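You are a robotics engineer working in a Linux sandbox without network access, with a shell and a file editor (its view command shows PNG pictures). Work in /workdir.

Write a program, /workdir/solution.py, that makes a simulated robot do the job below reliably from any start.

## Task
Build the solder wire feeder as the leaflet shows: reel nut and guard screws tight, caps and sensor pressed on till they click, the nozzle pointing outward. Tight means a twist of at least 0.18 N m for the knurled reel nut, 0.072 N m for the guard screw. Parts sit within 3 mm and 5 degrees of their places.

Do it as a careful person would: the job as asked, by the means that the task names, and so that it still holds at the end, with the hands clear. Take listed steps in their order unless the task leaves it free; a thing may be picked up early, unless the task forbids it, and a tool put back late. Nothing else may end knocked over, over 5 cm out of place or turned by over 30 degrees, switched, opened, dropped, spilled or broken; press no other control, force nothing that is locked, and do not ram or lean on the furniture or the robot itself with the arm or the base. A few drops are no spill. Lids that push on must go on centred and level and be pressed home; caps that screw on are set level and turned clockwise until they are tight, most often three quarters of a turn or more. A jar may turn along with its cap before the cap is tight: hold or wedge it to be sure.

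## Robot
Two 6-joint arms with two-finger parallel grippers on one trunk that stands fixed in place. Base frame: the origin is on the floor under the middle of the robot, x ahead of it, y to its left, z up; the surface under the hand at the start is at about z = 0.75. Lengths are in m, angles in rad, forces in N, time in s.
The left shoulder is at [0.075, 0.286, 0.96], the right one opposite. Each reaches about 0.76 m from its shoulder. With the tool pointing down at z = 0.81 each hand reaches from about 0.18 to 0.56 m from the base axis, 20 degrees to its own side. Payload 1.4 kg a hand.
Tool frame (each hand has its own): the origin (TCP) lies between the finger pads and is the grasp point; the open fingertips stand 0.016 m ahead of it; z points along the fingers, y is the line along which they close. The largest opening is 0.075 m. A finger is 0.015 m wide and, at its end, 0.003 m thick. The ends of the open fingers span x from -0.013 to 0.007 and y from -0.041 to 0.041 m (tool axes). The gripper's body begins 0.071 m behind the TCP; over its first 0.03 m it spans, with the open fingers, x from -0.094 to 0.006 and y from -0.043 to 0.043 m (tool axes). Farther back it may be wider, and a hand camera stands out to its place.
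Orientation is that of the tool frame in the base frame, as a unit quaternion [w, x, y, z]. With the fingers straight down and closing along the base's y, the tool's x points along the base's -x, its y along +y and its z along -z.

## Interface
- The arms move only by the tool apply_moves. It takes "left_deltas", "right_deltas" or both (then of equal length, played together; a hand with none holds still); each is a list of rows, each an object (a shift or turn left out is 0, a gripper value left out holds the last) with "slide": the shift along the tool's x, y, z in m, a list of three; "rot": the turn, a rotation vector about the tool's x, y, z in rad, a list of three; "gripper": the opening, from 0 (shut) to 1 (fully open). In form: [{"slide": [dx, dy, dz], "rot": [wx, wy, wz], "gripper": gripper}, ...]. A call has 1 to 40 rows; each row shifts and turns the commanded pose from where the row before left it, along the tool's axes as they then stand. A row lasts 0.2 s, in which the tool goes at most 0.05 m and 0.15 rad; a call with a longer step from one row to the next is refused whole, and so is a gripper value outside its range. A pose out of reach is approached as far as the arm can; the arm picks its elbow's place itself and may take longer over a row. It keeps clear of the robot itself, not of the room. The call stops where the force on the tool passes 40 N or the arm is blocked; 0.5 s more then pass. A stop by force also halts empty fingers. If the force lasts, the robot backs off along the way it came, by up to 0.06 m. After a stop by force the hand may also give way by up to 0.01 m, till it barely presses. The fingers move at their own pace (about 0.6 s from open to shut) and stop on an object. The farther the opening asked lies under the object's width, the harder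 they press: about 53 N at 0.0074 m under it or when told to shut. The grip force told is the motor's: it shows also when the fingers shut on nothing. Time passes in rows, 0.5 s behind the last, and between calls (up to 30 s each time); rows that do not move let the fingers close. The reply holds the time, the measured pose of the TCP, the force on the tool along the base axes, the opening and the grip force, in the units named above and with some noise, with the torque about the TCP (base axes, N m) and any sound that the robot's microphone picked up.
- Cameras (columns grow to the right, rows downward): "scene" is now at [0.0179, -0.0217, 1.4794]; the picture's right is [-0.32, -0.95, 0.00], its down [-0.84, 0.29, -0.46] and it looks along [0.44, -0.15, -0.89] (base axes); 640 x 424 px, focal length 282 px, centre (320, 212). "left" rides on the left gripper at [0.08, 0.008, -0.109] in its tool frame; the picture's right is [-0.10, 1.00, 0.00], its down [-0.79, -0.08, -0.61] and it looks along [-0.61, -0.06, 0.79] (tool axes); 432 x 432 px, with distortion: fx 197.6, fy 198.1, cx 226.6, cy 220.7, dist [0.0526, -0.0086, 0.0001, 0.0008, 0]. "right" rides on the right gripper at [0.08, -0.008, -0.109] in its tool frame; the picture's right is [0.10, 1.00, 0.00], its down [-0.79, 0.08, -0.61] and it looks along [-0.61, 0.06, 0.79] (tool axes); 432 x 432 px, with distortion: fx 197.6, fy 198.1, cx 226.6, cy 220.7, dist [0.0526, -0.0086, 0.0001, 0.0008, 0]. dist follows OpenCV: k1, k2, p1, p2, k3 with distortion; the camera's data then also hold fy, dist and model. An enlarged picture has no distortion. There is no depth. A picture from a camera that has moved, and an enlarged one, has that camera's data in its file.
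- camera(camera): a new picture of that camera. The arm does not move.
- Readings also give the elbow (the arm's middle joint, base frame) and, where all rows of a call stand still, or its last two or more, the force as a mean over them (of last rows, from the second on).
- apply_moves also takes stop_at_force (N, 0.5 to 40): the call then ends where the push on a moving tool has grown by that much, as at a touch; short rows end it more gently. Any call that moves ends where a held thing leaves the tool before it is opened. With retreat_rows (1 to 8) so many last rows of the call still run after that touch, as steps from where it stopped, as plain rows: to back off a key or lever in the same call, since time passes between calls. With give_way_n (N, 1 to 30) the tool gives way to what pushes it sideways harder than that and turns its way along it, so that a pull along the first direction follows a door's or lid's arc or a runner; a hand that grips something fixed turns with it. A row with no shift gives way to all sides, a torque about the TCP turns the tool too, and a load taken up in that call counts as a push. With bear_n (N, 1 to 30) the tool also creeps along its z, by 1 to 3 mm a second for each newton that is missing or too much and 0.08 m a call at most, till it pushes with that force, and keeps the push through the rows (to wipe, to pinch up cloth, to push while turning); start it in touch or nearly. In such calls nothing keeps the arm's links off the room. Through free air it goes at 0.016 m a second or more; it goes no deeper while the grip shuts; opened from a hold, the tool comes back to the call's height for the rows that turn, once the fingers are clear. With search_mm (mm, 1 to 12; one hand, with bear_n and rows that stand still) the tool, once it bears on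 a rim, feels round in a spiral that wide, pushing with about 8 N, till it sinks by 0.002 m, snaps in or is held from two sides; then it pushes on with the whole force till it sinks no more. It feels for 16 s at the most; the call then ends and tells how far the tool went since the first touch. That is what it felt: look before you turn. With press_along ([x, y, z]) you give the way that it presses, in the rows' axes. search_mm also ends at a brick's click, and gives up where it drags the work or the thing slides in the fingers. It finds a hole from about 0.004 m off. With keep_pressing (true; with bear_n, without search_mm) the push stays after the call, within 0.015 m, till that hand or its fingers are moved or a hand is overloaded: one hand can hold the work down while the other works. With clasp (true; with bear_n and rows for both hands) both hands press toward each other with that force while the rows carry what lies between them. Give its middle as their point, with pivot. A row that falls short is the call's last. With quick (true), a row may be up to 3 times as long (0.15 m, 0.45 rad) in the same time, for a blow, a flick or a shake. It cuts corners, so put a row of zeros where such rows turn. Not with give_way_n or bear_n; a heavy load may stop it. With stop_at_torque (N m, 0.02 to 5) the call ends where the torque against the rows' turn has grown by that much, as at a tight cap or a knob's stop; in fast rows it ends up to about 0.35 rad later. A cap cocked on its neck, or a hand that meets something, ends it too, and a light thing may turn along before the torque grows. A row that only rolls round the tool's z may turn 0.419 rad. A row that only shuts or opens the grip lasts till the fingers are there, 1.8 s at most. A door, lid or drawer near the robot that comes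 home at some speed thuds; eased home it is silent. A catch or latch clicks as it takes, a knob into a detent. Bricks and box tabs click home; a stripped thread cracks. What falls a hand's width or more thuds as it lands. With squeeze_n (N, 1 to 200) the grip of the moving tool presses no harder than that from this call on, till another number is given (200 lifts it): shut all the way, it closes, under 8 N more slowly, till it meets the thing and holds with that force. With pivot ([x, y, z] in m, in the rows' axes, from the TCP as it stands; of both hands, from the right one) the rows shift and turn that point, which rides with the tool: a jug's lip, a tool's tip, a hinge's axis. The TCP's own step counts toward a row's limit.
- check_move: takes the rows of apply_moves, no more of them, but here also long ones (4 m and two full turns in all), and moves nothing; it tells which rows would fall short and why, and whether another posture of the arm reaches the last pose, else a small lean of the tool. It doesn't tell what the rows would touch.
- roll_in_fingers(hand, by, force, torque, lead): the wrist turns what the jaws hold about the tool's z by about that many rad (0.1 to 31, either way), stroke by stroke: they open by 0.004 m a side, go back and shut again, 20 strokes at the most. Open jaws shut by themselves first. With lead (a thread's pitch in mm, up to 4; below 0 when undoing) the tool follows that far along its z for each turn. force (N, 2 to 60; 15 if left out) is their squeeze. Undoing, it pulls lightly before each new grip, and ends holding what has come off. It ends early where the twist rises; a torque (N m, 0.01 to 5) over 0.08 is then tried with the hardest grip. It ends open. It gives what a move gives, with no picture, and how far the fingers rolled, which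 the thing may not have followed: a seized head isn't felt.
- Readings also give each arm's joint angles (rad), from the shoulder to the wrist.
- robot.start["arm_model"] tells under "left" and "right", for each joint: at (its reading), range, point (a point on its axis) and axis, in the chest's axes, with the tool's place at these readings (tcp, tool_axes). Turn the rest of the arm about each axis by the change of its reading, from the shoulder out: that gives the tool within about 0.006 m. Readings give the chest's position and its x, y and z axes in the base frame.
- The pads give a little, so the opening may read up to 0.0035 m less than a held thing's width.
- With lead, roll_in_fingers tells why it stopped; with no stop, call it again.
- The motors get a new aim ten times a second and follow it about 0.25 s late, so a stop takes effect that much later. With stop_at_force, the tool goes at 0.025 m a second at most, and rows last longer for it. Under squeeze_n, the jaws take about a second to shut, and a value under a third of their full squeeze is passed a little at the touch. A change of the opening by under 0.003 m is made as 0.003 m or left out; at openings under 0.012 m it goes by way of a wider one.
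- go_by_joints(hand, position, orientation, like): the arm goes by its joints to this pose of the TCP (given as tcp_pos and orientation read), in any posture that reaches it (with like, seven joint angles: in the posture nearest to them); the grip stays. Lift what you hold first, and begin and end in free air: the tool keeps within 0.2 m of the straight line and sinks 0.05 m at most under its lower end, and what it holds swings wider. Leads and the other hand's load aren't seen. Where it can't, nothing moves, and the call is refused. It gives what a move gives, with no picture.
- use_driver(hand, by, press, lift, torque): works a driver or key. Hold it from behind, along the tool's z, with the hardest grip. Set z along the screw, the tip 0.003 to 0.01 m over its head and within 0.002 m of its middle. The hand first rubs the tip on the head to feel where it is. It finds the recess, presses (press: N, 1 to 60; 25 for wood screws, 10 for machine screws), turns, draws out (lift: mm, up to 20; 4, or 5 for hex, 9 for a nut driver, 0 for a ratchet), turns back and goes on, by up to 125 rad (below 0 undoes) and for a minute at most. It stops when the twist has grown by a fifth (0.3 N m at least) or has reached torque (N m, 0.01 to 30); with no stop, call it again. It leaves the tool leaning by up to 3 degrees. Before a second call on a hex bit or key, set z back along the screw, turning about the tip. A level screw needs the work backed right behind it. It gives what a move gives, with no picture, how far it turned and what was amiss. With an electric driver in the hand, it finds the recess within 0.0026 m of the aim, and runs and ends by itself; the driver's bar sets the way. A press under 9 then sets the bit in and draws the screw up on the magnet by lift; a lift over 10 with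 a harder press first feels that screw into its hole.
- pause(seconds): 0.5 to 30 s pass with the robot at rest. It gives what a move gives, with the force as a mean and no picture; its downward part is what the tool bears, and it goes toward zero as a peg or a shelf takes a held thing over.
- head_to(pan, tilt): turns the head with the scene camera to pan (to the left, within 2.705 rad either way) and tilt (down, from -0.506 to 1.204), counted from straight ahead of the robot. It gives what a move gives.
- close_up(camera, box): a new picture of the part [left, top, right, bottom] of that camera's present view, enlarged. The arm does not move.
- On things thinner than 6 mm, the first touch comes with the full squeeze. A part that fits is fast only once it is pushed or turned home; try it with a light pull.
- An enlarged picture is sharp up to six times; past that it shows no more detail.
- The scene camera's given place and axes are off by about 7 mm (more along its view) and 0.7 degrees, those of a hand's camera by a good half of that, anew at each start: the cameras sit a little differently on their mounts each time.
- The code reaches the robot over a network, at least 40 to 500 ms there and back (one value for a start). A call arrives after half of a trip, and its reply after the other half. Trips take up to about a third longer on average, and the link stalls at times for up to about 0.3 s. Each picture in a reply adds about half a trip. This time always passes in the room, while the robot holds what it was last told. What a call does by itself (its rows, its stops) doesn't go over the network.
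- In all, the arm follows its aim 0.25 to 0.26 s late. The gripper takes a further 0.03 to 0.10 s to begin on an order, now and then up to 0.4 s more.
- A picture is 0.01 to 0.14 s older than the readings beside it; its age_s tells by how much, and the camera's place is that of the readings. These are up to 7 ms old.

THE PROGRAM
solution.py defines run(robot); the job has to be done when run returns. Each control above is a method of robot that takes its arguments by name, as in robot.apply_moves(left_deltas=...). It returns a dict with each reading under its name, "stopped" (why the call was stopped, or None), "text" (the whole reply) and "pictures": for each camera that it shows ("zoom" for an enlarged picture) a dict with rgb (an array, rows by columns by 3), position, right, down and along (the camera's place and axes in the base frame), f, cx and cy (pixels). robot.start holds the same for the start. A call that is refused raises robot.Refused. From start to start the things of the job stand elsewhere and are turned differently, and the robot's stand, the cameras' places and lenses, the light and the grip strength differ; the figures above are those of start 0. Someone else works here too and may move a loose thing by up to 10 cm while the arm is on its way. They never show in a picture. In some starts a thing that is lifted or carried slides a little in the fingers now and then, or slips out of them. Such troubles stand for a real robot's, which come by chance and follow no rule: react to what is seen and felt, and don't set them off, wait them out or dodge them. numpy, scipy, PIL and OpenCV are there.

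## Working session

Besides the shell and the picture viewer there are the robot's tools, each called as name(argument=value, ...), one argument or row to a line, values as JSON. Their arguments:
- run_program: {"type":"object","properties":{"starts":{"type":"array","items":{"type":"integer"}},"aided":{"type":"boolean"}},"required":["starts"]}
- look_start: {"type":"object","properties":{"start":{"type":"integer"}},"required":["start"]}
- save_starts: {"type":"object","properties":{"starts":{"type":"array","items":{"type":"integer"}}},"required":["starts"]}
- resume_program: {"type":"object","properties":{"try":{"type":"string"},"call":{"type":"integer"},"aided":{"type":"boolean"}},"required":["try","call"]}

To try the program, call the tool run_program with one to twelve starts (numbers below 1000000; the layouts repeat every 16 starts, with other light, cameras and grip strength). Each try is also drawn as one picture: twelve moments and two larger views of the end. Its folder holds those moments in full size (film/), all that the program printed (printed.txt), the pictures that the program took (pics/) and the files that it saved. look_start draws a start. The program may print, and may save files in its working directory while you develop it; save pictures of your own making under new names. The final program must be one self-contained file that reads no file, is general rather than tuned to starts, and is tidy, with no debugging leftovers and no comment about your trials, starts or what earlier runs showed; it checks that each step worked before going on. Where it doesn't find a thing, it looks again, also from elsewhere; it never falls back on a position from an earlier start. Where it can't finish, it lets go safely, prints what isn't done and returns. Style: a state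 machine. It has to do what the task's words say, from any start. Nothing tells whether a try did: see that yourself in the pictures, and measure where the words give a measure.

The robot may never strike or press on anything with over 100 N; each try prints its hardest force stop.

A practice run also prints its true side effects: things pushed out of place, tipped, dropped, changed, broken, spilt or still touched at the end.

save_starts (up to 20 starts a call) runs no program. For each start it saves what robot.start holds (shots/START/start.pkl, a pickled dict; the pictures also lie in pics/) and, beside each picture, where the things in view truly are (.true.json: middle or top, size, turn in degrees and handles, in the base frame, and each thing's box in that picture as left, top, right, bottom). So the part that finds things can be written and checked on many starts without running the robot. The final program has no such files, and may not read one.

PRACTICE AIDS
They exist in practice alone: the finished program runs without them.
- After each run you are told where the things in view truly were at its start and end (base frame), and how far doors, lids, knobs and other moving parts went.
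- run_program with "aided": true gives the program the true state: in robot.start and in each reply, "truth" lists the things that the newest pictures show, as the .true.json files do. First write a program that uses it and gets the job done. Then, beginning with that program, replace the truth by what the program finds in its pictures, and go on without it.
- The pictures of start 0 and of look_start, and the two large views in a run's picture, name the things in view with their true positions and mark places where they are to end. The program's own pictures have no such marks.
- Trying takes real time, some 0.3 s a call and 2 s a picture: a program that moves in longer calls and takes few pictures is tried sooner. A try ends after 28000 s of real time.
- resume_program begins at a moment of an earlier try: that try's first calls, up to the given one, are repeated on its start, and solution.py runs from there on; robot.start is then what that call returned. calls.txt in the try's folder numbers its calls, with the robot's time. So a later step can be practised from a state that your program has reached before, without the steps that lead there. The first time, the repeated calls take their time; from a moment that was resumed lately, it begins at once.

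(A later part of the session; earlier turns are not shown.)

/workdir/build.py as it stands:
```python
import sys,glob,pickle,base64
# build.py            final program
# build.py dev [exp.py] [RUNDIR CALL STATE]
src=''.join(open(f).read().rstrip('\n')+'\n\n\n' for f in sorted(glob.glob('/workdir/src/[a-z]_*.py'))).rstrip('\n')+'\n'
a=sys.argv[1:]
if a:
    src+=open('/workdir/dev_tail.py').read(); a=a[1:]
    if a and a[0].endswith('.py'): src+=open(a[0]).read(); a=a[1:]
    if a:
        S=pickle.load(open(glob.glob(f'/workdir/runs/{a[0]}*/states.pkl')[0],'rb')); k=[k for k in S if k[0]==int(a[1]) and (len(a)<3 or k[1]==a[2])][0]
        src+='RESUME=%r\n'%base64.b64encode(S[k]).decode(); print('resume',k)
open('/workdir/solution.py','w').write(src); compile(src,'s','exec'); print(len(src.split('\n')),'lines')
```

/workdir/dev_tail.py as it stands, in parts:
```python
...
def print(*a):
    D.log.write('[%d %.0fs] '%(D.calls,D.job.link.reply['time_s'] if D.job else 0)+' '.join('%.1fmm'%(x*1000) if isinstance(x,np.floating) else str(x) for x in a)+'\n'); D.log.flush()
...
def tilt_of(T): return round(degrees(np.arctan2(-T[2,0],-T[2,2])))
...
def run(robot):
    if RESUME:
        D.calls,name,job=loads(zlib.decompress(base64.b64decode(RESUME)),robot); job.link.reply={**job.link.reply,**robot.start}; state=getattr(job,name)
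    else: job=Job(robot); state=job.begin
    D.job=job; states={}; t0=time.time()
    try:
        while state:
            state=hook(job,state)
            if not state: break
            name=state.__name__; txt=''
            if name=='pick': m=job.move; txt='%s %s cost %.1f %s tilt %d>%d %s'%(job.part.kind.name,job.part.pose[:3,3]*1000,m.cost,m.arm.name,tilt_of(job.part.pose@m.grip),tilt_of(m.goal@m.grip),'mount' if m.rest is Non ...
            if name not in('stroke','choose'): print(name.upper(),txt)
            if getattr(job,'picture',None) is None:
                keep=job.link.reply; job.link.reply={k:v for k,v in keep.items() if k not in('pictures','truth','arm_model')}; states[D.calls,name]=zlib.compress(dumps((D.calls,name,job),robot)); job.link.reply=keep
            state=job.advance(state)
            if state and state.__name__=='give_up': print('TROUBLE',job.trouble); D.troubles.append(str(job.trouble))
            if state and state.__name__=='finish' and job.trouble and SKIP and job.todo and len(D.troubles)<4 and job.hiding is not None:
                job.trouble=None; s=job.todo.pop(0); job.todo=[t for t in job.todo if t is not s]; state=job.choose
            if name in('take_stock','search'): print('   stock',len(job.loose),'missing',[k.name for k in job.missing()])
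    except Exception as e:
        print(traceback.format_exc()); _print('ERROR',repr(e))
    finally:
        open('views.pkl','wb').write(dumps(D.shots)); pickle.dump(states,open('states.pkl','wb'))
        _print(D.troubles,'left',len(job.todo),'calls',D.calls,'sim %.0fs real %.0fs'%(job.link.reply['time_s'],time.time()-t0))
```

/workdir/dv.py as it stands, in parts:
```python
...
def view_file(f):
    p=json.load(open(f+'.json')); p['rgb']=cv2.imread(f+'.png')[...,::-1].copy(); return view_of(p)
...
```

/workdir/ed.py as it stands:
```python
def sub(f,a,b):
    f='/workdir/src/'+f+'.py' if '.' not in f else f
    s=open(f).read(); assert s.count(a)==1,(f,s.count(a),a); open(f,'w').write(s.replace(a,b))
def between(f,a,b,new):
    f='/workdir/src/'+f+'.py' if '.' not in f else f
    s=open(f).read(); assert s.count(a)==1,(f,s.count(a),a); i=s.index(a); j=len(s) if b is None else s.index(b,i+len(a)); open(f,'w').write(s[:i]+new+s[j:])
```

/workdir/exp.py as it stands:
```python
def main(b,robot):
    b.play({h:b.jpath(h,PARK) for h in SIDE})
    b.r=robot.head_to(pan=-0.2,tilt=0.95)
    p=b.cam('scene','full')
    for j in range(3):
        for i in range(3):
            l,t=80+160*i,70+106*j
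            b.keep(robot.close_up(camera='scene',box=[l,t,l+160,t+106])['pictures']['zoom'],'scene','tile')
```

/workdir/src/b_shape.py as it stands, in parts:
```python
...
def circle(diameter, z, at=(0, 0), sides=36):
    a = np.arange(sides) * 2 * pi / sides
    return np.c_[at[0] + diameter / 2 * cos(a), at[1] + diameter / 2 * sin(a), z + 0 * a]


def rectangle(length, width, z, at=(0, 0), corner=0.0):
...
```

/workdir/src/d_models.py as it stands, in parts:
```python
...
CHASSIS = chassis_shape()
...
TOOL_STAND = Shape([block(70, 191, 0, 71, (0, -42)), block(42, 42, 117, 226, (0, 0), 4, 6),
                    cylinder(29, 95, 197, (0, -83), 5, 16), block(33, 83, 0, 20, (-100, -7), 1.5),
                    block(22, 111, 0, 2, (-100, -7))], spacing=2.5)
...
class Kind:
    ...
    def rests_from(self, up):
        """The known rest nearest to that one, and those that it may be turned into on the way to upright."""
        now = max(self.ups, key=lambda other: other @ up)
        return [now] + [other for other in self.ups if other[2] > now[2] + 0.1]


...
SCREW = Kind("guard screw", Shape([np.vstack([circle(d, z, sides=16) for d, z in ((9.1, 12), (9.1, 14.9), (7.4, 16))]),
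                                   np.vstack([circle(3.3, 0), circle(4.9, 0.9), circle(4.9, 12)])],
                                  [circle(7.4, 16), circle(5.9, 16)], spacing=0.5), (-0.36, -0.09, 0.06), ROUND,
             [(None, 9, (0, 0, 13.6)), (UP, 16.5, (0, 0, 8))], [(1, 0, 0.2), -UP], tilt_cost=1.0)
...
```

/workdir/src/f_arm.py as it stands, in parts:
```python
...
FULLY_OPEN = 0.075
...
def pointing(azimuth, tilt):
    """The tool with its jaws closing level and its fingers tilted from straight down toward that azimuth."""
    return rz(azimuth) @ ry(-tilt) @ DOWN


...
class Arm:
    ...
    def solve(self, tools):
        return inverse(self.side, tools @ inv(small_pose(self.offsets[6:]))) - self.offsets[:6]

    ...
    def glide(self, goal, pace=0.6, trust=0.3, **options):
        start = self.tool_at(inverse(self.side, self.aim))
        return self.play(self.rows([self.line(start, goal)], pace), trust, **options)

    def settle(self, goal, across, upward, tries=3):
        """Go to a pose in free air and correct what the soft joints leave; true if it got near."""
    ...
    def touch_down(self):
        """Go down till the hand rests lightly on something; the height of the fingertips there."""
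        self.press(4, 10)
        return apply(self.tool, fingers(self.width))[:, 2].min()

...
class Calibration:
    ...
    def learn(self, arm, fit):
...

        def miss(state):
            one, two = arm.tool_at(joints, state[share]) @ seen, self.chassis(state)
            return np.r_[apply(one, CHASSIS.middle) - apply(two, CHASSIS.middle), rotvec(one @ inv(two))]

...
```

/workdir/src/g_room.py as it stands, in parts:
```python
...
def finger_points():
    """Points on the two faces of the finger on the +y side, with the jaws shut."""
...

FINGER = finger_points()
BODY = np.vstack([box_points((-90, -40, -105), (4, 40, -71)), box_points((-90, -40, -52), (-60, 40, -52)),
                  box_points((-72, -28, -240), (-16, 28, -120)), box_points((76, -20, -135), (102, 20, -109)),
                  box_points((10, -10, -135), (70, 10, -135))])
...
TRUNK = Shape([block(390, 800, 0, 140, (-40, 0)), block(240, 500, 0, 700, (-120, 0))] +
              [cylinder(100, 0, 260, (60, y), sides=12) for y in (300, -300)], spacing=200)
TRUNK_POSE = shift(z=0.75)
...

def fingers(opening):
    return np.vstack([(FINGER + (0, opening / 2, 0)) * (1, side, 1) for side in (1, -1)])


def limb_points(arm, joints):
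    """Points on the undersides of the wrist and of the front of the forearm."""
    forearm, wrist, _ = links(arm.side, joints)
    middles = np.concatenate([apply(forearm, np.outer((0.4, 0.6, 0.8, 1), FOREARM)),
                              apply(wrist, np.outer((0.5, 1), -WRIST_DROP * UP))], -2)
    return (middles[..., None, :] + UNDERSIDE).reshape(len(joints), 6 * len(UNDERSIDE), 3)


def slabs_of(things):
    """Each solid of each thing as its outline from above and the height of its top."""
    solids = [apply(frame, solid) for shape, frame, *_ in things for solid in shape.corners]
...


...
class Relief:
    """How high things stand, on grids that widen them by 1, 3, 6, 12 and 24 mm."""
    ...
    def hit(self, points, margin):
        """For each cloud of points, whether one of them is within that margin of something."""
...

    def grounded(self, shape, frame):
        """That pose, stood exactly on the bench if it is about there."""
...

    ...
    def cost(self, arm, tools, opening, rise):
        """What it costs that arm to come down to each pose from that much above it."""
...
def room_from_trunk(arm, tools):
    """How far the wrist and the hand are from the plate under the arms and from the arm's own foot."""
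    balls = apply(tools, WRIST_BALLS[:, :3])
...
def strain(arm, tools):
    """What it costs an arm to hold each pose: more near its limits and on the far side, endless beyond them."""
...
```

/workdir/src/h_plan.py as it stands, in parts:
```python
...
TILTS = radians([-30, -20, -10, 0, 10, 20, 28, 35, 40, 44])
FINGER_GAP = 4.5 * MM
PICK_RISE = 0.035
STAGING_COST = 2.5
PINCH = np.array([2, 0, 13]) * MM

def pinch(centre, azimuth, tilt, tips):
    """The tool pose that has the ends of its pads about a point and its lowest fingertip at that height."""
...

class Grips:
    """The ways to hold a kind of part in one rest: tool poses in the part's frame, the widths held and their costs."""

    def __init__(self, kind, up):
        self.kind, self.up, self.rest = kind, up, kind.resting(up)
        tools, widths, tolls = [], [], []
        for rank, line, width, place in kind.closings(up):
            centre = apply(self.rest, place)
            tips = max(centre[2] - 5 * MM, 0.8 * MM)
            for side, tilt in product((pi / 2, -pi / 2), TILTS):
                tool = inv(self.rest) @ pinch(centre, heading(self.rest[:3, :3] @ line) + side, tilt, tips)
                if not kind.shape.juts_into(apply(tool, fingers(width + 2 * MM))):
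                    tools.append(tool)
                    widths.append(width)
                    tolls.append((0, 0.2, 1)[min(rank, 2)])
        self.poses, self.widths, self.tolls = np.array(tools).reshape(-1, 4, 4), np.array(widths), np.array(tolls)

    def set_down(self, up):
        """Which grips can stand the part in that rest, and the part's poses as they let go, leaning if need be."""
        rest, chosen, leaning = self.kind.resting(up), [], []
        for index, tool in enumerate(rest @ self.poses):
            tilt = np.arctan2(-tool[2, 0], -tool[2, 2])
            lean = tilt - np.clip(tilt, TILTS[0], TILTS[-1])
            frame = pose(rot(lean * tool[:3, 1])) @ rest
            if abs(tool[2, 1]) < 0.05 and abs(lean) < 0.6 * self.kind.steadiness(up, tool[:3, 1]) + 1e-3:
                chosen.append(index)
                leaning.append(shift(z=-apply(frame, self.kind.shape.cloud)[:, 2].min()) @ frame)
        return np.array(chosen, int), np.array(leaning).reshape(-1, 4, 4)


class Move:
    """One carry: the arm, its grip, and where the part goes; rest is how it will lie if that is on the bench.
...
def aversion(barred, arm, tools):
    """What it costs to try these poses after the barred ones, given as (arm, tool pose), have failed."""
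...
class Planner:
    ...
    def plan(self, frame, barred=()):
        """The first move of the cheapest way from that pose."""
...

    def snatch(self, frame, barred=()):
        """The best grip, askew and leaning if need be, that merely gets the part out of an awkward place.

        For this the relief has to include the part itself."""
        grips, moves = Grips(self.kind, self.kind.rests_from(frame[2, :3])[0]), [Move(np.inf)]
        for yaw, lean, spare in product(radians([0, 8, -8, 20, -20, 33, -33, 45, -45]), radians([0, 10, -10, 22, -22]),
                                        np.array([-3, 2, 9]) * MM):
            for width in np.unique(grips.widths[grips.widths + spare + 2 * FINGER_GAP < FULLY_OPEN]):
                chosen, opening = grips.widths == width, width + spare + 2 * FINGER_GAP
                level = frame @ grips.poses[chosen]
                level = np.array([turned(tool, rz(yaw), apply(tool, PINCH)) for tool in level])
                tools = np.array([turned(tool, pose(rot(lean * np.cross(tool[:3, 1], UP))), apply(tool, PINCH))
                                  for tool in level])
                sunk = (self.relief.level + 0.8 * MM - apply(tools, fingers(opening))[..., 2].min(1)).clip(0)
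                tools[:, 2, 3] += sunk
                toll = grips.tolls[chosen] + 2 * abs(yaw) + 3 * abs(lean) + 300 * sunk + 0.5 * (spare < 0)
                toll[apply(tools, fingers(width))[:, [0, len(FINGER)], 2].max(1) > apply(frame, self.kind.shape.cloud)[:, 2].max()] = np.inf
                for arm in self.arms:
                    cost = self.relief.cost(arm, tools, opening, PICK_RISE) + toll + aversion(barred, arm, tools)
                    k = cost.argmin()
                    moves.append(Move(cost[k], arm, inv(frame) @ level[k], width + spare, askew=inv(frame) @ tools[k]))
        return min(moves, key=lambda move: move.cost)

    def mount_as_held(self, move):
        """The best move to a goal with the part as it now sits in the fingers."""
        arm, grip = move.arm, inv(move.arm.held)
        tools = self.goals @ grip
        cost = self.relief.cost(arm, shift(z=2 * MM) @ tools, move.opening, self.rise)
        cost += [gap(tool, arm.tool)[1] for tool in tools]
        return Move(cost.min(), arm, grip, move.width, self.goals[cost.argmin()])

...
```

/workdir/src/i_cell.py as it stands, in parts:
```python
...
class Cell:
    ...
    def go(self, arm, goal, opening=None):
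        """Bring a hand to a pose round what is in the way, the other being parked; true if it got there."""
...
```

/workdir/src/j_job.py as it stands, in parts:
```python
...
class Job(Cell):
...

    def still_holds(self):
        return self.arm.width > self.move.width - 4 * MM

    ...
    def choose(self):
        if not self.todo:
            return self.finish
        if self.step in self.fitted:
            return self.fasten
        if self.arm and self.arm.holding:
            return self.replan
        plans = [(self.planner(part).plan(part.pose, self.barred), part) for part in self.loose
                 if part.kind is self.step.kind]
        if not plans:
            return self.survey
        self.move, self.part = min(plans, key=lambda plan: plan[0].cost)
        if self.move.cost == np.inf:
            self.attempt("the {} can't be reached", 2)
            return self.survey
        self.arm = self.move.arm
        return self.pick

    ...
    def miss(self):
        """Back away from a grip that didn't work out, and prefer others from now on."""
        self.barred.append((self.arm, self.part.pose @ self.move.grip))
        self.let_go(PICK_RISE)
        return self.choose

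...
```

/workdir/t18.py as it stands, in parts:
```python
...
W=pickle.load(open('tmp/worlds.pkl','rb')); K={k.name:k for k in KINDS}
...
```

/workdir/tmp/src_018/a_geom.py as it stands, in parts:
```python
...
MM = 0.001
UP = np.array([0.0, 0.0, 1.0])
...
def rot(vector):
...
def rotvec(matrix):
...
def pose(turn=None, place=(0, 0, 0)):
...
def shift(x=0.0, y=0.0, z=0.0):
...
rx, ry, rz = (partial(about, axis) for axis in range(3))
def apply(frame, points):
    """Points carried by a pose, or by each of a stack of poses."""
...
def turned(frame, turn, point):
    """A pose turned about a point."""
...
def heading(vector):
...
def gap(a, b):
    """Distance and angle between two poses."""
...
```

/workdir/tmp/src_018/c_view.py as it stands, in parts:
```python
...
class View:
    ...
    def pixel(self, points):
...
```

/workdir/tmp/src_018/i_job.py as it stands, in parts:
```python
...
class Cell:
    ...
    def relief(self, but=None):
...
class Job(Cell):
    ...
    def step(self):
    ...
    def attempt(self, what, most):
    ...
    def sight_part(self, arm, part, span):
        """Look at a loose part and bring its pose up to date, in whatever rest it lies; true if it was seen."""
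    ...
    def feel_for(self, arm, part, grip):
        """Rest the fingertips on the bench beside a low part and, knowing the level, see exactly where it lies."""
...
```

```bash
cd /workdir && export OMP_NUM_THREADS=1 && cat dv.py | head -60 && cat > t30.py <<'EOF'
from dv import *
v=view_file('runs/010_start32/pics/003_scene.png')
im=cv2.resize(np.uint8((v.rgb/255)**.6*255),None,fx=3,fy=3,interpolation=cv2.INTER_CUBIC)
for z,c in ((.86,(255,0,0)),(.89,(0,255,0))):
    for P in (circle(.09,z,(.06,-.3)),circle(.09,z,(.06,.3)),rectangle(.39,.8,z,(-.04,0))):
        cv2.polylines(im,[np.int32((v.pixel(P)+.5)*3)],True,c,1)
cv2.imwrite('tmp/a.png',im[600:,:,::-1])
EOF
python t30.py
```

```text
import pickle, json, glob, os, sys
_g={'__name__':'sol'}
for _f in sorted(glob.glob('/workdir/src/[a-z]_*.py')): exec(compile(open(_f).read(),_f,'exec'),_g)
_g['KINDS']=tuple(_g[k] for k in 'DISC COLLAR NUT PINCH_ROLLER DRIVE_ROLLER REEL CAP INLET NOZZLE SENSOR GUARD SCREW'.split())
globals().update({k:v for k,v in _g.items() if k!='__name__'})
def campose(pic): return camera_pose(pic)
def ortho(T): return T
def view_of(pic): return View(pic,campose(pic))
def view_file(f):
    p=json.load(open(f+'.json')); p['rgb']=cv2.imread(f+'.png')[...,::-1].copy(); return view_of(p)
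def loads(b,robot=None):
    import io
    class U(pickle.Unpickler):
        def persistent_load(self,p):
            t,i=p
            return robot if t=='robot' else KINDS[i] if t=='kind' else STEPS[i] if t=='step' else KINDS[i].shape if t=='shape' else jaws_shape(i) if t=='jaws' else CHASSIS.carrying([(KINDS[k].shape,np.array(p)) for k,p in i]) if t=='asm' else _g[i]
    return U(io.BytesIO(b)).load()
def rundir(r): return glob.glob(f'/workdir/runs/{r}*')[0]
def shots(r):
    d=rundir(r); S=loads(open(d+'/views.pkl','rb').read())
    for s in S: s['view']=View(dict(s,rgb=cv2.imread(d+'/v%03d.jpg'%s['tag'])[...,::-1]),s['camera'])
    return S
def state(r,call,name=None):
    import zlib
    S=pickle.load(open(rundir(r)+'/states.pkl','rb')); k=[k for k in S if k[0]==call and name in(None,k[1])][0]
    return loads(zlib.decompress(S[k]))[2]
def delta(a,b,m=np.zeros(3),ax=np.eye(3)): return '%s %s'%((apply(a,m)-apply(b,m))@ax*1000,degrees(rotvec(a@inv(b)))@ax)
def draw(v,items,k=1,others=(),text=''):
    im=cv2.resize(np.uint8(v.rgb.clip(0,255)),None,fx=k,fy=k,interpolation=cv2.INTER_CUBIC)
    for sh,T in items:
        _,px,n,l=v.outline(sh,T,others,most=5000)
        for p in px: cv2.circle(im,tuple(np.int32(((p+.5)*k-.5)*8)),4,(255,0,255),-1,cv2.LINE_AA,3)
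    cv2.putText(im,text,(4,16),0,.55,(255,255,0),2)
    return im
def sheet(ims,cols,f='/workdir/tmp/a.png',scale=1):
    h=max(i.shape[0] for i in ims); w=max(i.shape[1] for i in ims)
    M=np.zeros((h*((len(ims)+cols-1)//cols),w*cols,3),np.uint8)
    for k,i in enumerate(ims): M[k//cols*h:k//cols*h+i.shape[0],k%cols*w:k%cols*w+i.shape[1]]=i
    if scale!=1: M=cv2.resize(M,None,fx=scale,fy=scale,interpolation=cv2.INTER_AREA)
    cv2.imwrite(f,M[...,::-1])
np.set_printoptions(precision=2,suppress=True,linewidth=170)Traceback (most recent call last):
  File "/workdir/t30.py", line 2, in <module>
    v=view_file('runs/010_start32/pics/003_scene.png')
  File "/workdir/dv.py", line 10, in view_file
    p=json.load(open(f+'.json')); p['rgb']=cv2.imread(f+'.png')[...,::-1].copy(); return view_of(p)
                ~~~~^^^^^^^^^^^
FileNotFoundError: [Errno 2] No such file or directory: 'runs/010_start32/pics/003_scene.png.json'
```

View /workdir/tmp/a.png

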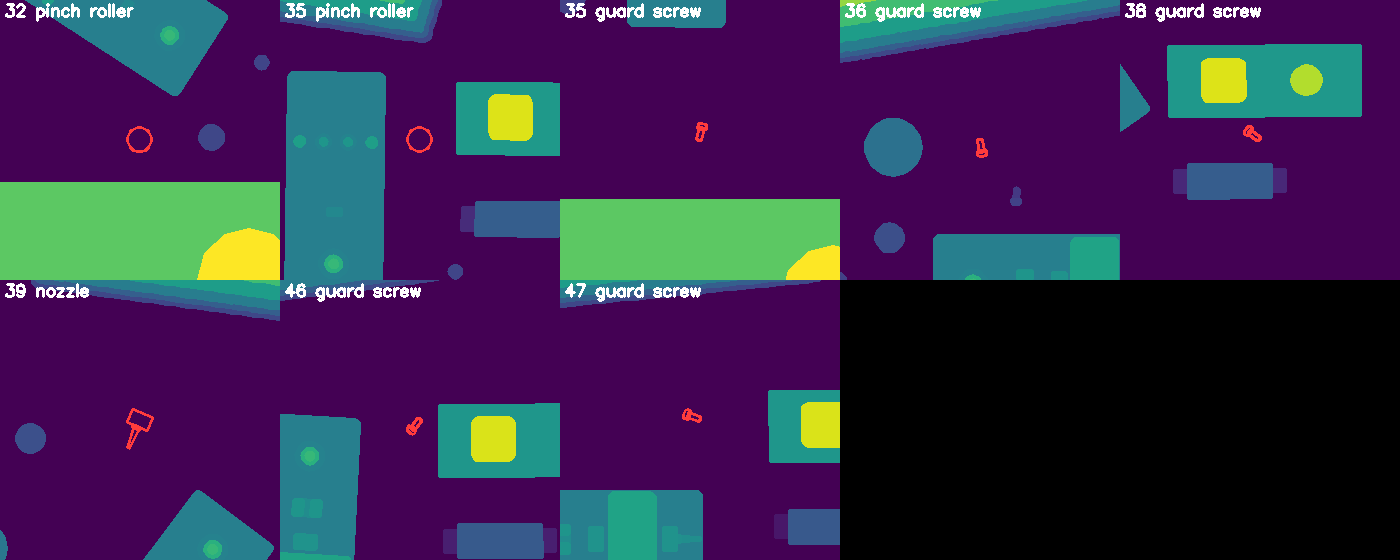

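```bash
cd /workdir && export OMP_NUM_THREADS=1 && sed -i "s/003_scene.png/003_scene/" t30.py && python t30.py
```

```text
(no output)
```

View /workdir/tmp/a.png

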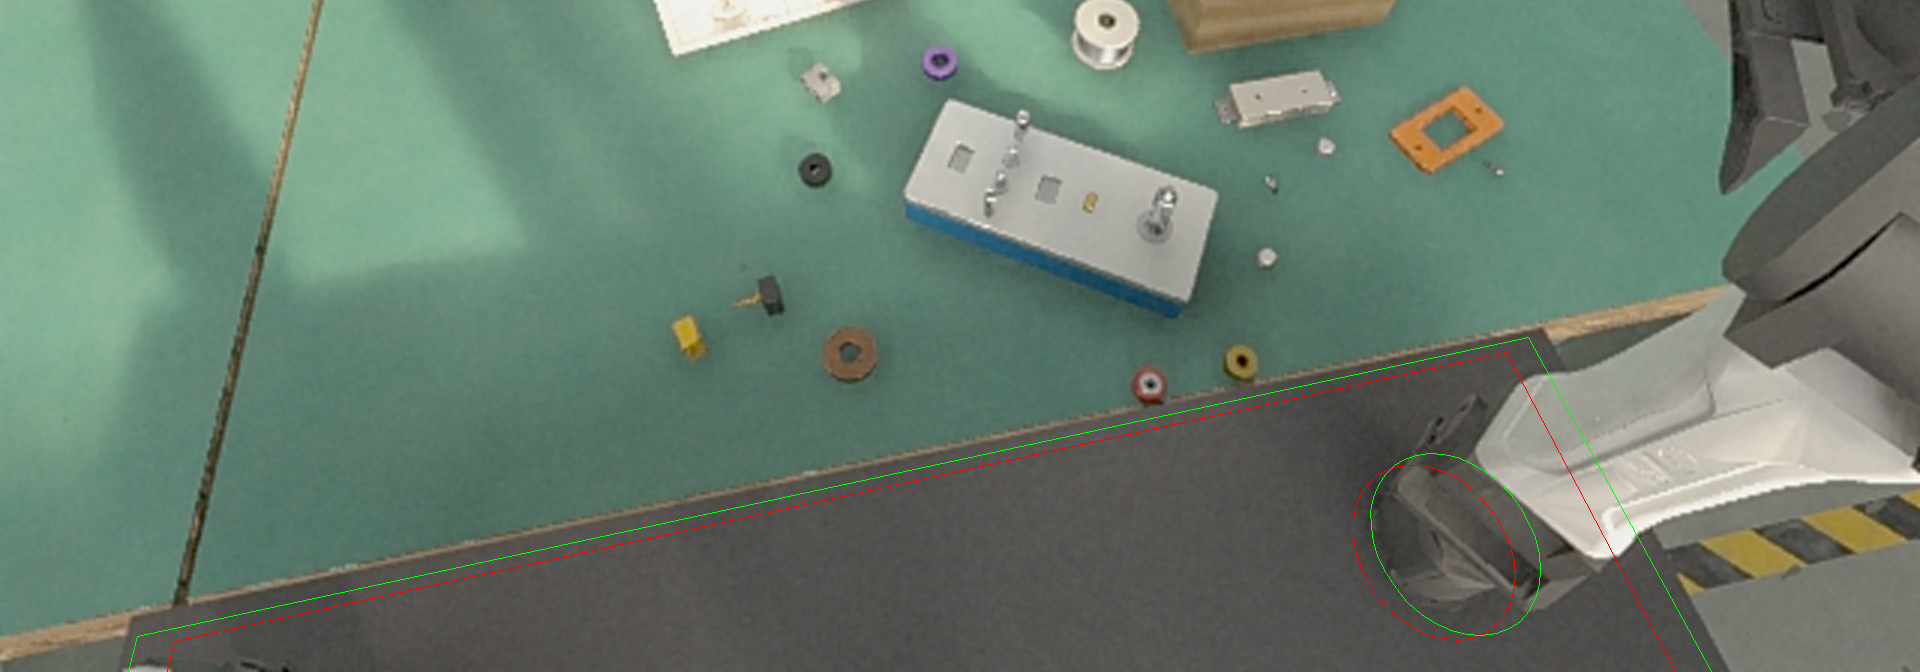

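```bash
cd /workdir && export OMP_NUM_THREADS=1 && cat > t29.py <<'EOF'
from t18 import *
w=W[32]; c=np.array([.1993,-.1904,.7575])
C=w['chassis']
rel=Relief(.75,slabs_of([(CHASSIS,C),(TRUNK,TRUNK_POSE)]+[(K[n].shape,T) for n,T in w['parts']])+w['clutter'])
rng=np.random.default_rng(0); N=30000
P=np.c_[rng.uniform(-90,90,N),rng.uniform(-40,10,N),rng.uniform(-25,25,N),rng.uniform(1,8,N)]
T=[]
for az,t,l,h in P:
    tool=pinch(c,radians(az),radians(t),.75); tool=turned(tool,pose(rot(radians(l)*np.cross(tool[:3,1],UP))),apply(tool,PINCH))
    T.append(shift(z=.75+h*MM-apply(tool,fingers(.033))[:,2].min())@tool)
T=np.array(T)
for a in arms:
    t0=time.time(); cost=rel.cost(a,T,.033,.035); print(a.name,(cost<np.inf).sum(),time.time()-t0)
    for k in np.argsort(cost+abs(P[:,2])*.05+P[:,3]*.1)[:12]:
        if cost[k]<np.inf: print(P[k],cost[k],room_from_trunk(a,T[k]))
EOF
python t29.py
```

```text
right 129 0.3301718235015869
[46.12 -9.84 13.82  7.45] 1.2062921738320815 0.005655085067207022
[64.26 -1.75 22.8   1.25] 2.2150806083397 0.005604764952412147
[64.18 -1.85 22.47  1.57] 2.242434918318674 0.005138295702673712
[67.13 -1.09 24.14  1.88] 2.14536665439926 0.006877846883116309
[70.05 -4.99 22.83  1.1 ] 2.2941795048490023 0.004165151040500539
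[69.57 -7.35 23.6   2.47] 2.1392169222117254 0.006763809324607448
[62.93 -4.2  20.37  1.79] 2.372741998055855 0.0031266155546700314
[57.85 -4.91 20.37  3.95] 2.17928413825803 0.006213264862862958
[57.8  -1.19 21.99  2.94] 2.2014943522389956 0.0059604561233084635
[58.52 -4.77 23.08  4.78] 1.9816982803047025 0.010750223005965412
[59.42 -5.26 20.09  4.04] 2.2268550855700835 0.0053399961692121856
[67.15 -0.19 22.29  1.27] 2.404678193689687 0.0027695201992529173
left 9 0.12493085861206055
[ 43.56 -10.26  11.12   7.68] 3.664057012107936 0.0033195750322243672
[  9.87 -13.52 -10.27   5.49] 3.977420627974638 0.005628481420355852
[ 12.13 -13.32  -7.85   6.32] 4.022279541402554 0.005084368704685829
[ 10.21 -13.31  -9.43   6.05] 3.992176408497266 0.005459638602780481
[ 25.2  -16.35  -5.42   6.77] 4.132300739304926 0.0034627178210231008
[ 15.63 -14.25  -8.11   6.79] 4.040182535344298 0.00463344213445048
[ 22.88 -13.04  -1.98   6.35] 5.2604966309099845 0.0021612262027242424
[ 27.53 -16.28  -3.34   7.04] 5.146922587912581 0.003492440391452037
[ 43.02 -11.67  11.14   6.3 ] 5.498464106418309 0.004947503231192321
```

```bash
cd /workdir && export OMP_NUM_THREADS=1
python - <<'EOF'
from ed import *
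between('h_plan','PINCH = np.array','class Grips','''

def pinch(centre, azimuth, tilt, tips, lean=0.0, opening=0.0):
    """Tool poses that have the ends of the pads about a point and the lowest fingertip at that height."""
    tool = rz(azimuth) @ rx(lean) @ pointing(0, tilt)
    across = np.clip(1.5 + 6.5 * np.asarray(tilt), -3, 6.3)[..., None] * MM
    tool[..., :3, 3] = centre - across * tool[..., :3, 0] - 15 * MM * tool[..., :3, 2]
    tool[..., 2, 3] += tips - apply(tool, fingers(opening, FINGERTIP))[..., 2].min(-1)
    return tool


''')
between('h_plan','    def snatch','    def mount_as_held','''    def snatch(self, frame, barred=()):
        """The best grip, askew and leaning if need be, that merely gets the part out of an awkward place.

        For this the relief has to include the part itself."""
        random, level, moves = np.random.default_rng(len(barred)), self.relief.level, [Move(np.inf)]
        closings = self.kind.closings(self.kind.rests_from(frame[2, :3])[0])
        height, count = apply(frame, self.kind.shape.cloud)[:, 2].max() - level, 30000 // len(closings)
        for (rank, line, width, place), spare in product(closings, np.array([-3, 2, 9]) * MM):
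            centre, opening = apply(frame, place), min(width + spare + 2 * FINGER_GAP, FULLY_OPEN)
            azimuth = heading(frame[:3, :3] @ line) + random.choice((pi / 2, -pi / 2), count)
            yaw, lean = random.normal(0, (0.4, 0.15), (count, 2)).T
            tilt = random.uniform(TILTS[0], TILTS[-1], count)
            tips = level + 0.8 * MM + 0.6 * height * random.random(count) ** 2
            tools = pinch(centre, azimuth + yaw, tilt, tips, lean, opening)
            upper = (apply(tools, fingers(width, FINGERTIP[:1]))[..., 2].max(1) - level) / height
            toll = np.where((upper < 0.62) & (abs(yaw) < 0.8), 2 * abs(yaw) + 3 * abs(lean) + 6 * upper ** 2, np.inf)
            for arm in self.arms:
                cost = self.relief.cost(arm, tools, opening, PICK_RISE) + toll + aversion(barred, arm, tools)
                k = cost.argmin()
                grip = inv(frame) @ pinch(centre, azimuth[k], tilt[k], tips[k])
                moves.append(Move(cost[k] + 0.3 * rank + 0.5 * (spare < 0), arm, grip, width + spare,
                                  askew=inv(frame) @ tools[k]))
        return min(moves, key=lambda move: move.cost)

''')
sub('g_room','''def fingers(opening):
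    return np.vstack([(FINGER + (0, opening / 2, 0)) * (1, side, 1) for side in (1, -1)])''','''def fingers(opening, points=FINGER):
    return np.vstack([(points + (0, opening / 2, 0)) * (1, side, 1) for side in (1, -1)])''')
sub('g_room','FINGER = finger_points()\n','FINGER = finger_points()\nFINGERTIP = FINGER[FINGER[:, 2] > 15 * MM]\n')
between('j_job','        plans = [(self.planner(part)','    def miss(','''        plans = [(self.best_move(part), part) for part in self.loose if part.kind is self.step.kind]
        if not plans:
            return self.survey
        self.move, self.part = min(plans, key=lambda plan: plan[0].cost)
        if self.move.cost == np.inf:
            self.attempt("the {} can't be reached", 2)
            return self.survey
        self.arm = self.move.arm
        return self.pick

    def pick(self):
        self.attempt("the {} can't be picked up", 20)
        part, move, arm, expected = self.part, self.move, self.arm, self.part.pose
        if not self.go(arm, shift(z=PICK_RISE) @ part.pose @ move.approach, move.opening):
            return self.miss
        if not self.sight_part(arm, part, 0.012):
            self.barred.append((arm, part.pose @ move.approach))
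            self.loose.remove(part)
            self.last_seen = part.middle
            return self.survey
        relief, (distance, angle) = self.relief(part), gap(expected, part.pose)
        goal = shift(z=MM) @ relief.grounded(part.kind.shape, part.pose) @ move.approach
        if angle > 0.2 or distance > 0.003 and relief.cost(arm, goal[None], move.opening, 0.0)[0] > move.cost + 1:
            return self.choose
        if not arm.settle(shift(z=0.007) @ part.pose @ move.approach, 1.5 * MM, 3 * MM, 2):
            return self.miss
        if part.kind is SCREW:
            there = self.feel_for(arm, part, move.approach)
        else:
            there = arm.settle(part.pose @ move.approach, 1.2 * MM, 0.7 * MM)
        off = inv(arm.tool) @ part.pose @ move.approach
        if not there or arm.grip(0, squeeze_n=200) < 2.5 * MM:
            return self.miss
        if move.askew is None and abs(arm.width + MM - move.width) > 2.5 * MM:
            return self.miss
        arm.holding, move.width = part.kind, arm.width + MM
        arm.held = shift(off[0, 3], 0, off[2, 3]) @ ry(rotvec(off)[1]) @ inv(move.grip)
        self.loose.remove(part)
        arm.glide(shift(z=PICK_RISE) @ arm.tool)
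        return self.set_aside if move.goal is None else self.hover if move.rest is None else self.stage

''')
sub('j_job','self.barred.append((self.arm, self.part.pose @ self.move.grip))','self.barred.append((self.arm, self.part.pose @ self.move.approach))')
sub('j_job','''    def still_holds(self):''','''    def best_move(self, part):
        planner = self.planner(part)
        frame = planner.relief.grounded(part.kind.shape, part.pose)
        move = planner.plan(frame, self.barred)
        if move.cost == np.inf:
            planner.relief = self.relief()
            move = planner.snatch(frame, self.barred)
        return move

    def still_holds(self):''')
sub('f_arm','return apply(self.tool, fingers(self.width))[:, 2].min()','return apply(self.tool, fingers(self.width, FINGERTIP))[:, 2].min()')
sub('dev_tail.py',"tilt_of(job.part.pose@m.grip),tilt_of(m.goal@m.grip),'mount' if m.rest is None","tilt_of(job.part.pose@m.approach),0 if m.goal is None else tilt_of(m.goal@m.grip),'SNATCH %d'%degrees(gap(m.askew,m.grip)[1]) if m.goal is None else 'mount' if m.rest is None")
EOF
python t28.py 32 35 36 38 39 46 47 2>&1 | grep -A1 SNATCH | cut -c1-200
```

```text
SNATCH 7.2 1s ('r t-14 r17', np.float64(13.278582155292936), np.float64(0.021), array([-0.3 ,  0.95, -0.09]), array([0., 0., 1.]))
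32 pinch roller [ 199.31 -190.4   750.  ] [{'s': 227, 'fb': 11, 'fbl': 2}, {'s': 236, 'fb': 4}] mount [240, 120]
SNATCH 4.2 2s ('r t17 r-58', np.float64(9.408627778188082), np.float64(0.021), array([-0.93,  0.37, -0.07]), array([0., 0., 1.]))
35 pinch roller [ 493.54 -229.56  750.  ] [{'fb': 54, 'b': 6, 'bl': 4, 'fbl': 37, 's': 107, 'f': 31, 'fl': 1}, {'s': 240}] mount [216, 48]
SNATCH 1.7 1s ('r t-30 r-13', np.float64(14.828259066061035), np.float64(0.025500000000000002), array([-0.88,  0.48,  0.01]), array([ 0.95, -0.23,  0.2 ]))
35 guard screw [ 216.05 -166.03  752.23] [{'s': 37, 'b': 3}, {'s': 40}] mount [8, 6]
SNATCH 1.2 1s ('r t-23 r102', np.float64(16.473690804051916), np.float64(0.025500000000000002), array([ 0.99, -0.11,  0.  ]), array([-0.96, -0.18,  0.2 ]))
36 guard screw [ 589.11 -142.79  752.23] [{'s': 35, 'b': 5}, {'s': 40}] mount [7, 4]
SNATCH 4.5 1s ('r t-10 r94', np.float64(14.838784115477702), np.float64(0.006000000000000001), array([ 0.86, -0.46,  0.21]), array([0.58, 0.79, 0.2 ]))
38 guard screw [ 556.87 -457.18  752.23] [{'fb': 12, 'fbl': 4, 's': 24}, {'s': 40}] mount [8, 4]
SNATCH 5.0 1s ('r t-27 r-113', np.float64(24.119585916482663), np.float64(0.031), array([-0.54, -0.76, -0.35]), array([-0., -0.,  1.]))
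39 nozzle [674.09 -39.96 750.01] [{'s': 32}, {'s': 32}] mount [19, 18]
SNATCH inf 1s 
46 guard screw [ 637.41 -247.96  752.23] [{'s': 32, 'fb': 2, 'b': 2, 'fbl': 4}, {'s': 40}] mount [7, 8]
SNATCH 2.3 1s ('r t17 r-34', np.float64(17.795993230377746), np.float64(0.018000000000000002), array([-0.79,  0.61, -0.01]), array([0.33, 0.92, 0.2 ]))
47 guard screw [ 573.81 -147.79  752.23] [{'s': 30, 'b': 7, 'bl': 3}, {'s': 40}] mount [8, 8]
```

```bash
cd /workdir && export OMP_NUM_THREADS=1 && python - <<'EOF'
from ed import *
sub('h_plan','30000 // len(closings)','100000 // len(closings)')
sub('h_plan','tilt = random.uniform(TILTS[0], TILTS[-1], count)','tilt = random.uniform(TILTS[0] - 0.1, TILTS[-1] + 0.1, count).clip(TILTS[0], TILTS[-1])')
sub('h_plan','random.normal(0, (0.4, 0.15), (count, 2)).T','random.normal(0, (0.4, 0.2), (count, 2)).T')
EOF
python t28.py 32 35 38 39 46 2>&1 | grep -A1 SNATCH | cut -c1-200
```

```text
SNATCH 6.9 2s ('r t-13 r14', np.float64(6.1610929353213955), np.float64(0.021), array([-0.34,  0.94, -0.06]), array([0., 0., 1.]))
32 pinch roller [ 199.31 -190.4   750.  ] [{'s': 227, 'fb': 11, 'fbl': 2}, {'s': 236, 'fb': 4}] mount [240, 120]
SNATCH 4.0 5s ('r t17 r-60', np.float64(11.462769605395165), np.float64(0.026000000000000002), array([-0.94,  0.33, -0.06]), array([0., 0., 1.]))
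35 pinch roller [ 493.54 -229.56  750.  ] [{'fb': 54, 'b': 6, 'bl': 4, 'fbl': 37, 's': 107, 'f': 31, 'fl': 1}, {'s': 240}] mount [216, 48]
SNATCH 1.6 3s ('r t-30 r-13', np.float64(14.263148618076375), np.float64(0.025500000000000002), array([-0.88,  0.47,  0.01]), array([ 0.95, -0.23,  0.2 ]))
35 guard screw [ 216.05 -166.03  752.23] [{'s': 37, 'b': 3}, {'s': 40}] mount [8, 6]
SNATCH 4.2 4s ('r t-19 r87', np.float64(16.31147457586139), np.float64(0.006000000000000001), array([ 0.89, -0.41,  0.2 ]), array([0.58, 0.79, 0.2 ]))
38 guard screw [ 556.87 -457.18  752.23] [{'fb': 12, 'fbl': 4, 's': 24}, {'s': 40}] mount [8, 4]
SNATCH 4.3 2s ('r t44 r48', np.float64(15.854793577347166), np.float64(0.031), array([0.41, 0.87, 0.27]), array([-0., -0.,  1.]))
39 nozzle [674.09 -39.96 750.01] [{'s': 32}, {'s': 32}] mount [19, 18]
SNATCH inf 3s 
46 guard screw [ 637.41 -247.96  752.23] [{'s': 32, 'fb': 2, 'b': 2, 'fbl': 4}, {'s': 40}] mount [7, 8]
```

```bash
cd /workdir && export OMP_NUM_THREADS=1 && cat > t29.py <<'EOF'
from t18 import *
w=W[46]; C=w['chassis']
print([(n,T[:3,3],T[:3,2]) for n,T in w['parts'] if 'screw' in n], w['stand'][:3,3])
F=[T for n,T in w['parts'] if 'screw' in n and T[0,3]>.6][0]
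rel=Relief(.75,slabs_of([(CHASSIS,C),(TOOL_STAND,w['stand']),(TRUNK,TRUNK_POSE)]+[(K[n].shape,T) for n,T in w['parts']])+w['clutter'])
F=rel.grounded(SCREW.shape,F)
rng=np.random.default_rng(0); N=200000
P=np.c_[rng.uniform(-180,180,N),rng.uniform(-35,55,N),rng.uniform(-40,40,N),rng.uniform(.8,3,N)]
c=apply(F,(0,0,.01))
T=pinch(c,*radians(P[:,:3]).T[:2],.75+P[:,3]*MM,radians(P[:,2]),.024)
a=arms[0]; s=np.maximum(strain(a,T),strain(a,shift(z=.035)@T))<np.inf; P=P[s]; T=T[s]
f=rel.hit(apply(T,fingers(.024)),1); b=rel.hit(apply(T,BODY),6); l=rel.hit(limb_points(a,a.solve(T)),6)
print(s.sum(),(~f).sum(),(~b).sum(),(~l).sum(),(~f&~b).sum(),(~f&~b&~l).sum())
ok=~f&~b&~l
for k in np.argsort(abs(P[:,2])+1000*~ok)[:25]: print(P[k],ok[k])
print(degrees(heading(F[:3,2])))
EOF
python t29.py
```

```text
[('guard screw', array([ 0.64, -0.25,  0.75]), array([-0.75,  0.63,  0.2 ])), ('guard screw', array([ 0.47, -0.23,  0.75]), array([-0.12,  0.97,  0.2 ]))] [ 0.62 -0.32  0.75]
44001 4950 4833 30147 1032 1032
[-42.26  34.88  -4.54   1.98] True
[-35.74  33.75  -6.23   2.19] True
[-31.55  32.77  -6.97   2.76] True
[-36.23  33.48  -7.     1.66] True
[-28.36  31.42  -7.08   1.36] True
[-21.16  28.71  -7.35   1.92] True
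[-20.65  31.46  -7.63   1.76] True
[-24.94  29.41  -7.67   2.54] True
[-34.64  32.59  -7.82   1.05] True
[-19.79  28.24  -8.     2.13] True
[-20.75  29.12  -8.09   1.84] True
[-22.33  31.3   -8.5    2.66] True
[-17.54  29.23  -8.66   2.16] True
[-13.75  25.31  -8.73   1.93] True
[-19.32  29.42  -8.8    1.79] True
[-17.    26.71  -8.93   1.93] True
[-14.    30.14  -9.09   1.15] True
[-19.5   27.11  -9.17   2.12] True
[-29.31  32.11  -9.21   1.05] True
[-17.41  29.02  -9.33   1.46] True
[-26.27  30.32  -9.78   1.18] True
[-24.2   30.    -9.83   1.63] True
[-15.64  26.09  -9.9    1.89] True
[-19.78  29.24  -9.91   1.88] True
[-17.94  27.5   -9.92   2.91] True
140.31886612404514
```

```bash
cd /workdir && export OMP_NUM_THREADS=1 && sed -i 's/(0,0,.01))/(0,0,.0136))/; s/\[:25\]/[:5]/' t29.py && python t29.py; sed -n '/^ *for step in dict/,$p' t28.py | head -3
```

```text
[('guard screw', array([ 0.64, -0.25,  0.75]), array([-0.75,  0.63,  0.2 ])), ('guard screw', array([ 0.47, -0.23,  0.75]), array([-0.12,  0.97,  0.2 ]))] [ 0.62 -0.32  0.75]
44886 5723 5174 31410 1372 1372
[-40.3   34.35  -3.97   2.3 ] True
[-43.29  34.17  -4.39   2.33] True
[-42.26  34.88  -4.54   1.98] True
[-42.75  32.64  -4.94   2.53] True
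[-33.11  29.8   -5.18   2.91] True
140.31886612404514
    for step in dict.fromkeys(STEPS):
        c=[p for p in loose if p[0] is step.kind]
        if not c: continue
```

```bash
cd /workdir && export OMP_NUM_THREADS=1 && sed -i 's/+w\[.clutter.\])$/+w["clutter"]+slabs_of([(s.kind.shape,s.place(C,s.release)) for s in STEPS[:8]]))/; s/\[:5\]/[:30]/' t29.py && python t29.py
```

```text
[('guard screw', array([ 0.64, -0.25,  0.75]), array([-0.75,  0.63,  0.2 ])), ('guard screw', array([ 0.47, -0.23,  0.75]), array([-0.12,  0.97,  0.2 ]))] [ 0.62 -0.32  0.75]
44886 5723 4735 31063 1175 1175
[-77.25  31.28   8.95   1.83] True
[ 4.4  21.47 -9.24  2.32] True
[ 6.65 21.27 -9.92  2.9 ] True
[  3.65  24.02 -10.19   2.89] True
[  5.07  23.1  -10.29   2.26] True
[-76.01  33.79  10.69   2.72] True
[  8.56  20.79 -11.16   2.24] True
[ -7.1   27.76 -11.23   1.58] True
[ -6.61  26.24 -11.25   1.43] True
[  2.77  23.98 -11.28   2.13] True
[ -6.79  34.75 -11.37   1.76] True
[ -5.97  30.16 -11.42   2.37] True
[  3.49  24.36 -11.62   1.61] True
[-81.18  31.09  11.92   1.94] True
[ -5.03  36.22 -11.94   2.02] True
[-84.94  29.54  11.96   1.62] True
[ 56.94  12.91 -11.97   2.24] True
[ -2.35  23.53 -12.02   1.54] True
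[  1.69  23.87 -12.03   2.87] True
[  5.21  23.93 -12.11   2.64] True
[-84.15  29.38  12.16   1.02] True
[-85.19  30.71  12.18   2.67] True
[-80.71  31.46  12.19   1.07] True
[ 51.49  13.24 -12.21   1.44] True
[  3.24  21.75 -12.29   1.35] True
[ -4.38  31.16 -12.37   2.33] True
[ -6.02  31.79 -12.53   2.62] True
[ -1.15  26.28 -12.55   2.36] True
[ -1.73  22.99 -12.59   2.33] True
[  7.79  22.63 -12.64   2.39] True
140.31886612404514
```

```bash
cd /workdir && export OMP_NUM_THREADS=1 && python - <<'EOF'
from ed import *
sub('h_plan','upper = (apply(tools, fingers(width, FINGERTIP[:1]))[..., 2].max(1) - level) / height','upper = (tips - level + (opening + width) / 2 * sin(abs(lean))) / height')
EOF
python t28.py 32 35 36 38 39 46 47 2>&1 | grep -A1 SNATCH | cut -c1-200 | sed 's/np.float64//g'; python build.py dev
```

```text
SNATCH 6.8 2s ('r t-13 r14', (6.1610929353213955), (0.021), array([-0.34,  0.94, -0.06]), array([0., 0., 1.]))
32 pinch roller [ 199.31 -190.4   750.  ] [{'s': 227, 'fb': 11, 'fbl': 2}, {'s': 236, 'fb': 4}] mount [240, 120]
SNATCH 2.4 5s ('r t18 r-65', (4.178964646430647), (0.026000000000000002), array([-0.96,  0.26, -0.07]), array([0., 0., 1.]))
35 pinch roller [ 493.54 -229.56  750.  ] [{'fb': 54, 'b': 6, 'bl': 4, 'fbl': 37, 's': 107, 'f': 31, 'fl': 1}, {'s': 240}] mount [216, 48]
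SNATCH 1.6 3s ('r t-30 r-13', (14.263148618076375), (0.025500000000000002), array([-0.88,  0.47,  0.01]), array([ 0.95, -0.23,  0.2 ]))
35 guard screw [ 216.05 -166.03  752.23] [{'s': 37, 'b': 3}, {'s': 40}] mount [8, 6]
SNATCH 0.6 4s ('r t25 r1', (5.051708242591075), (0.018000000000000002), array([-0.26,  0.96,  0.01]), array([-0.96, -0.18,  0.2 ]))
36 guard screw [ 589.11 -142.79  752.23] [{'s': 35, 'b': 5}, {'s': 40}] mount [7, 4]
SNATCH 3.9 4s ('r t44 r-12', (33.63066550506896), (0.025500000000000002), array([ 0.05,  1.  , -0.01]), array([0.58, 0.79, 0.2 ]))
38 guard screw [ 556.87 -457.18  752.23] [{'fb': 12, 'fbl': 4, 's': 24}, {'s': 40}] mount [8, 4]
SNATCH 2.6 3s ('r t44 r47', (16.31511235853131), (0.031), array([0.39, 0.88, 0.28]), array([-0., -0.,  1.]))
39 nozzle [674.09 -39.96 750.01] [{'s': 32}, {'s': 32}] mount [19, 18]
SNATCH 4.5 4s ('r t28 r7', (38.20398057556739), (0.011000000000000001), array([ 0.05,  0.98, -0.2 ]), array([-0.75,  0.63,  0.2 ]))
46 guard screw [ 637.41 -247.96  752.23] [{'s': 32, 'fb': 2, 'b': 2, 'fbl': 4}, {'s': 40}] mount [7, 8]
SNATCH 0.9 5s ('r t22 r-41', (11.044736273651687), (0.018000000000000002), array([-0.86,  0.51, -0.01]), array([0.33, 0.92, 0.2 ]))
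47 guard screw [ 573.81 -147.79  752.23] [{'s': 30, 'b': 7, 'bl': 3}, {'s': 40}] mount [8, 8]
2103 lines
```

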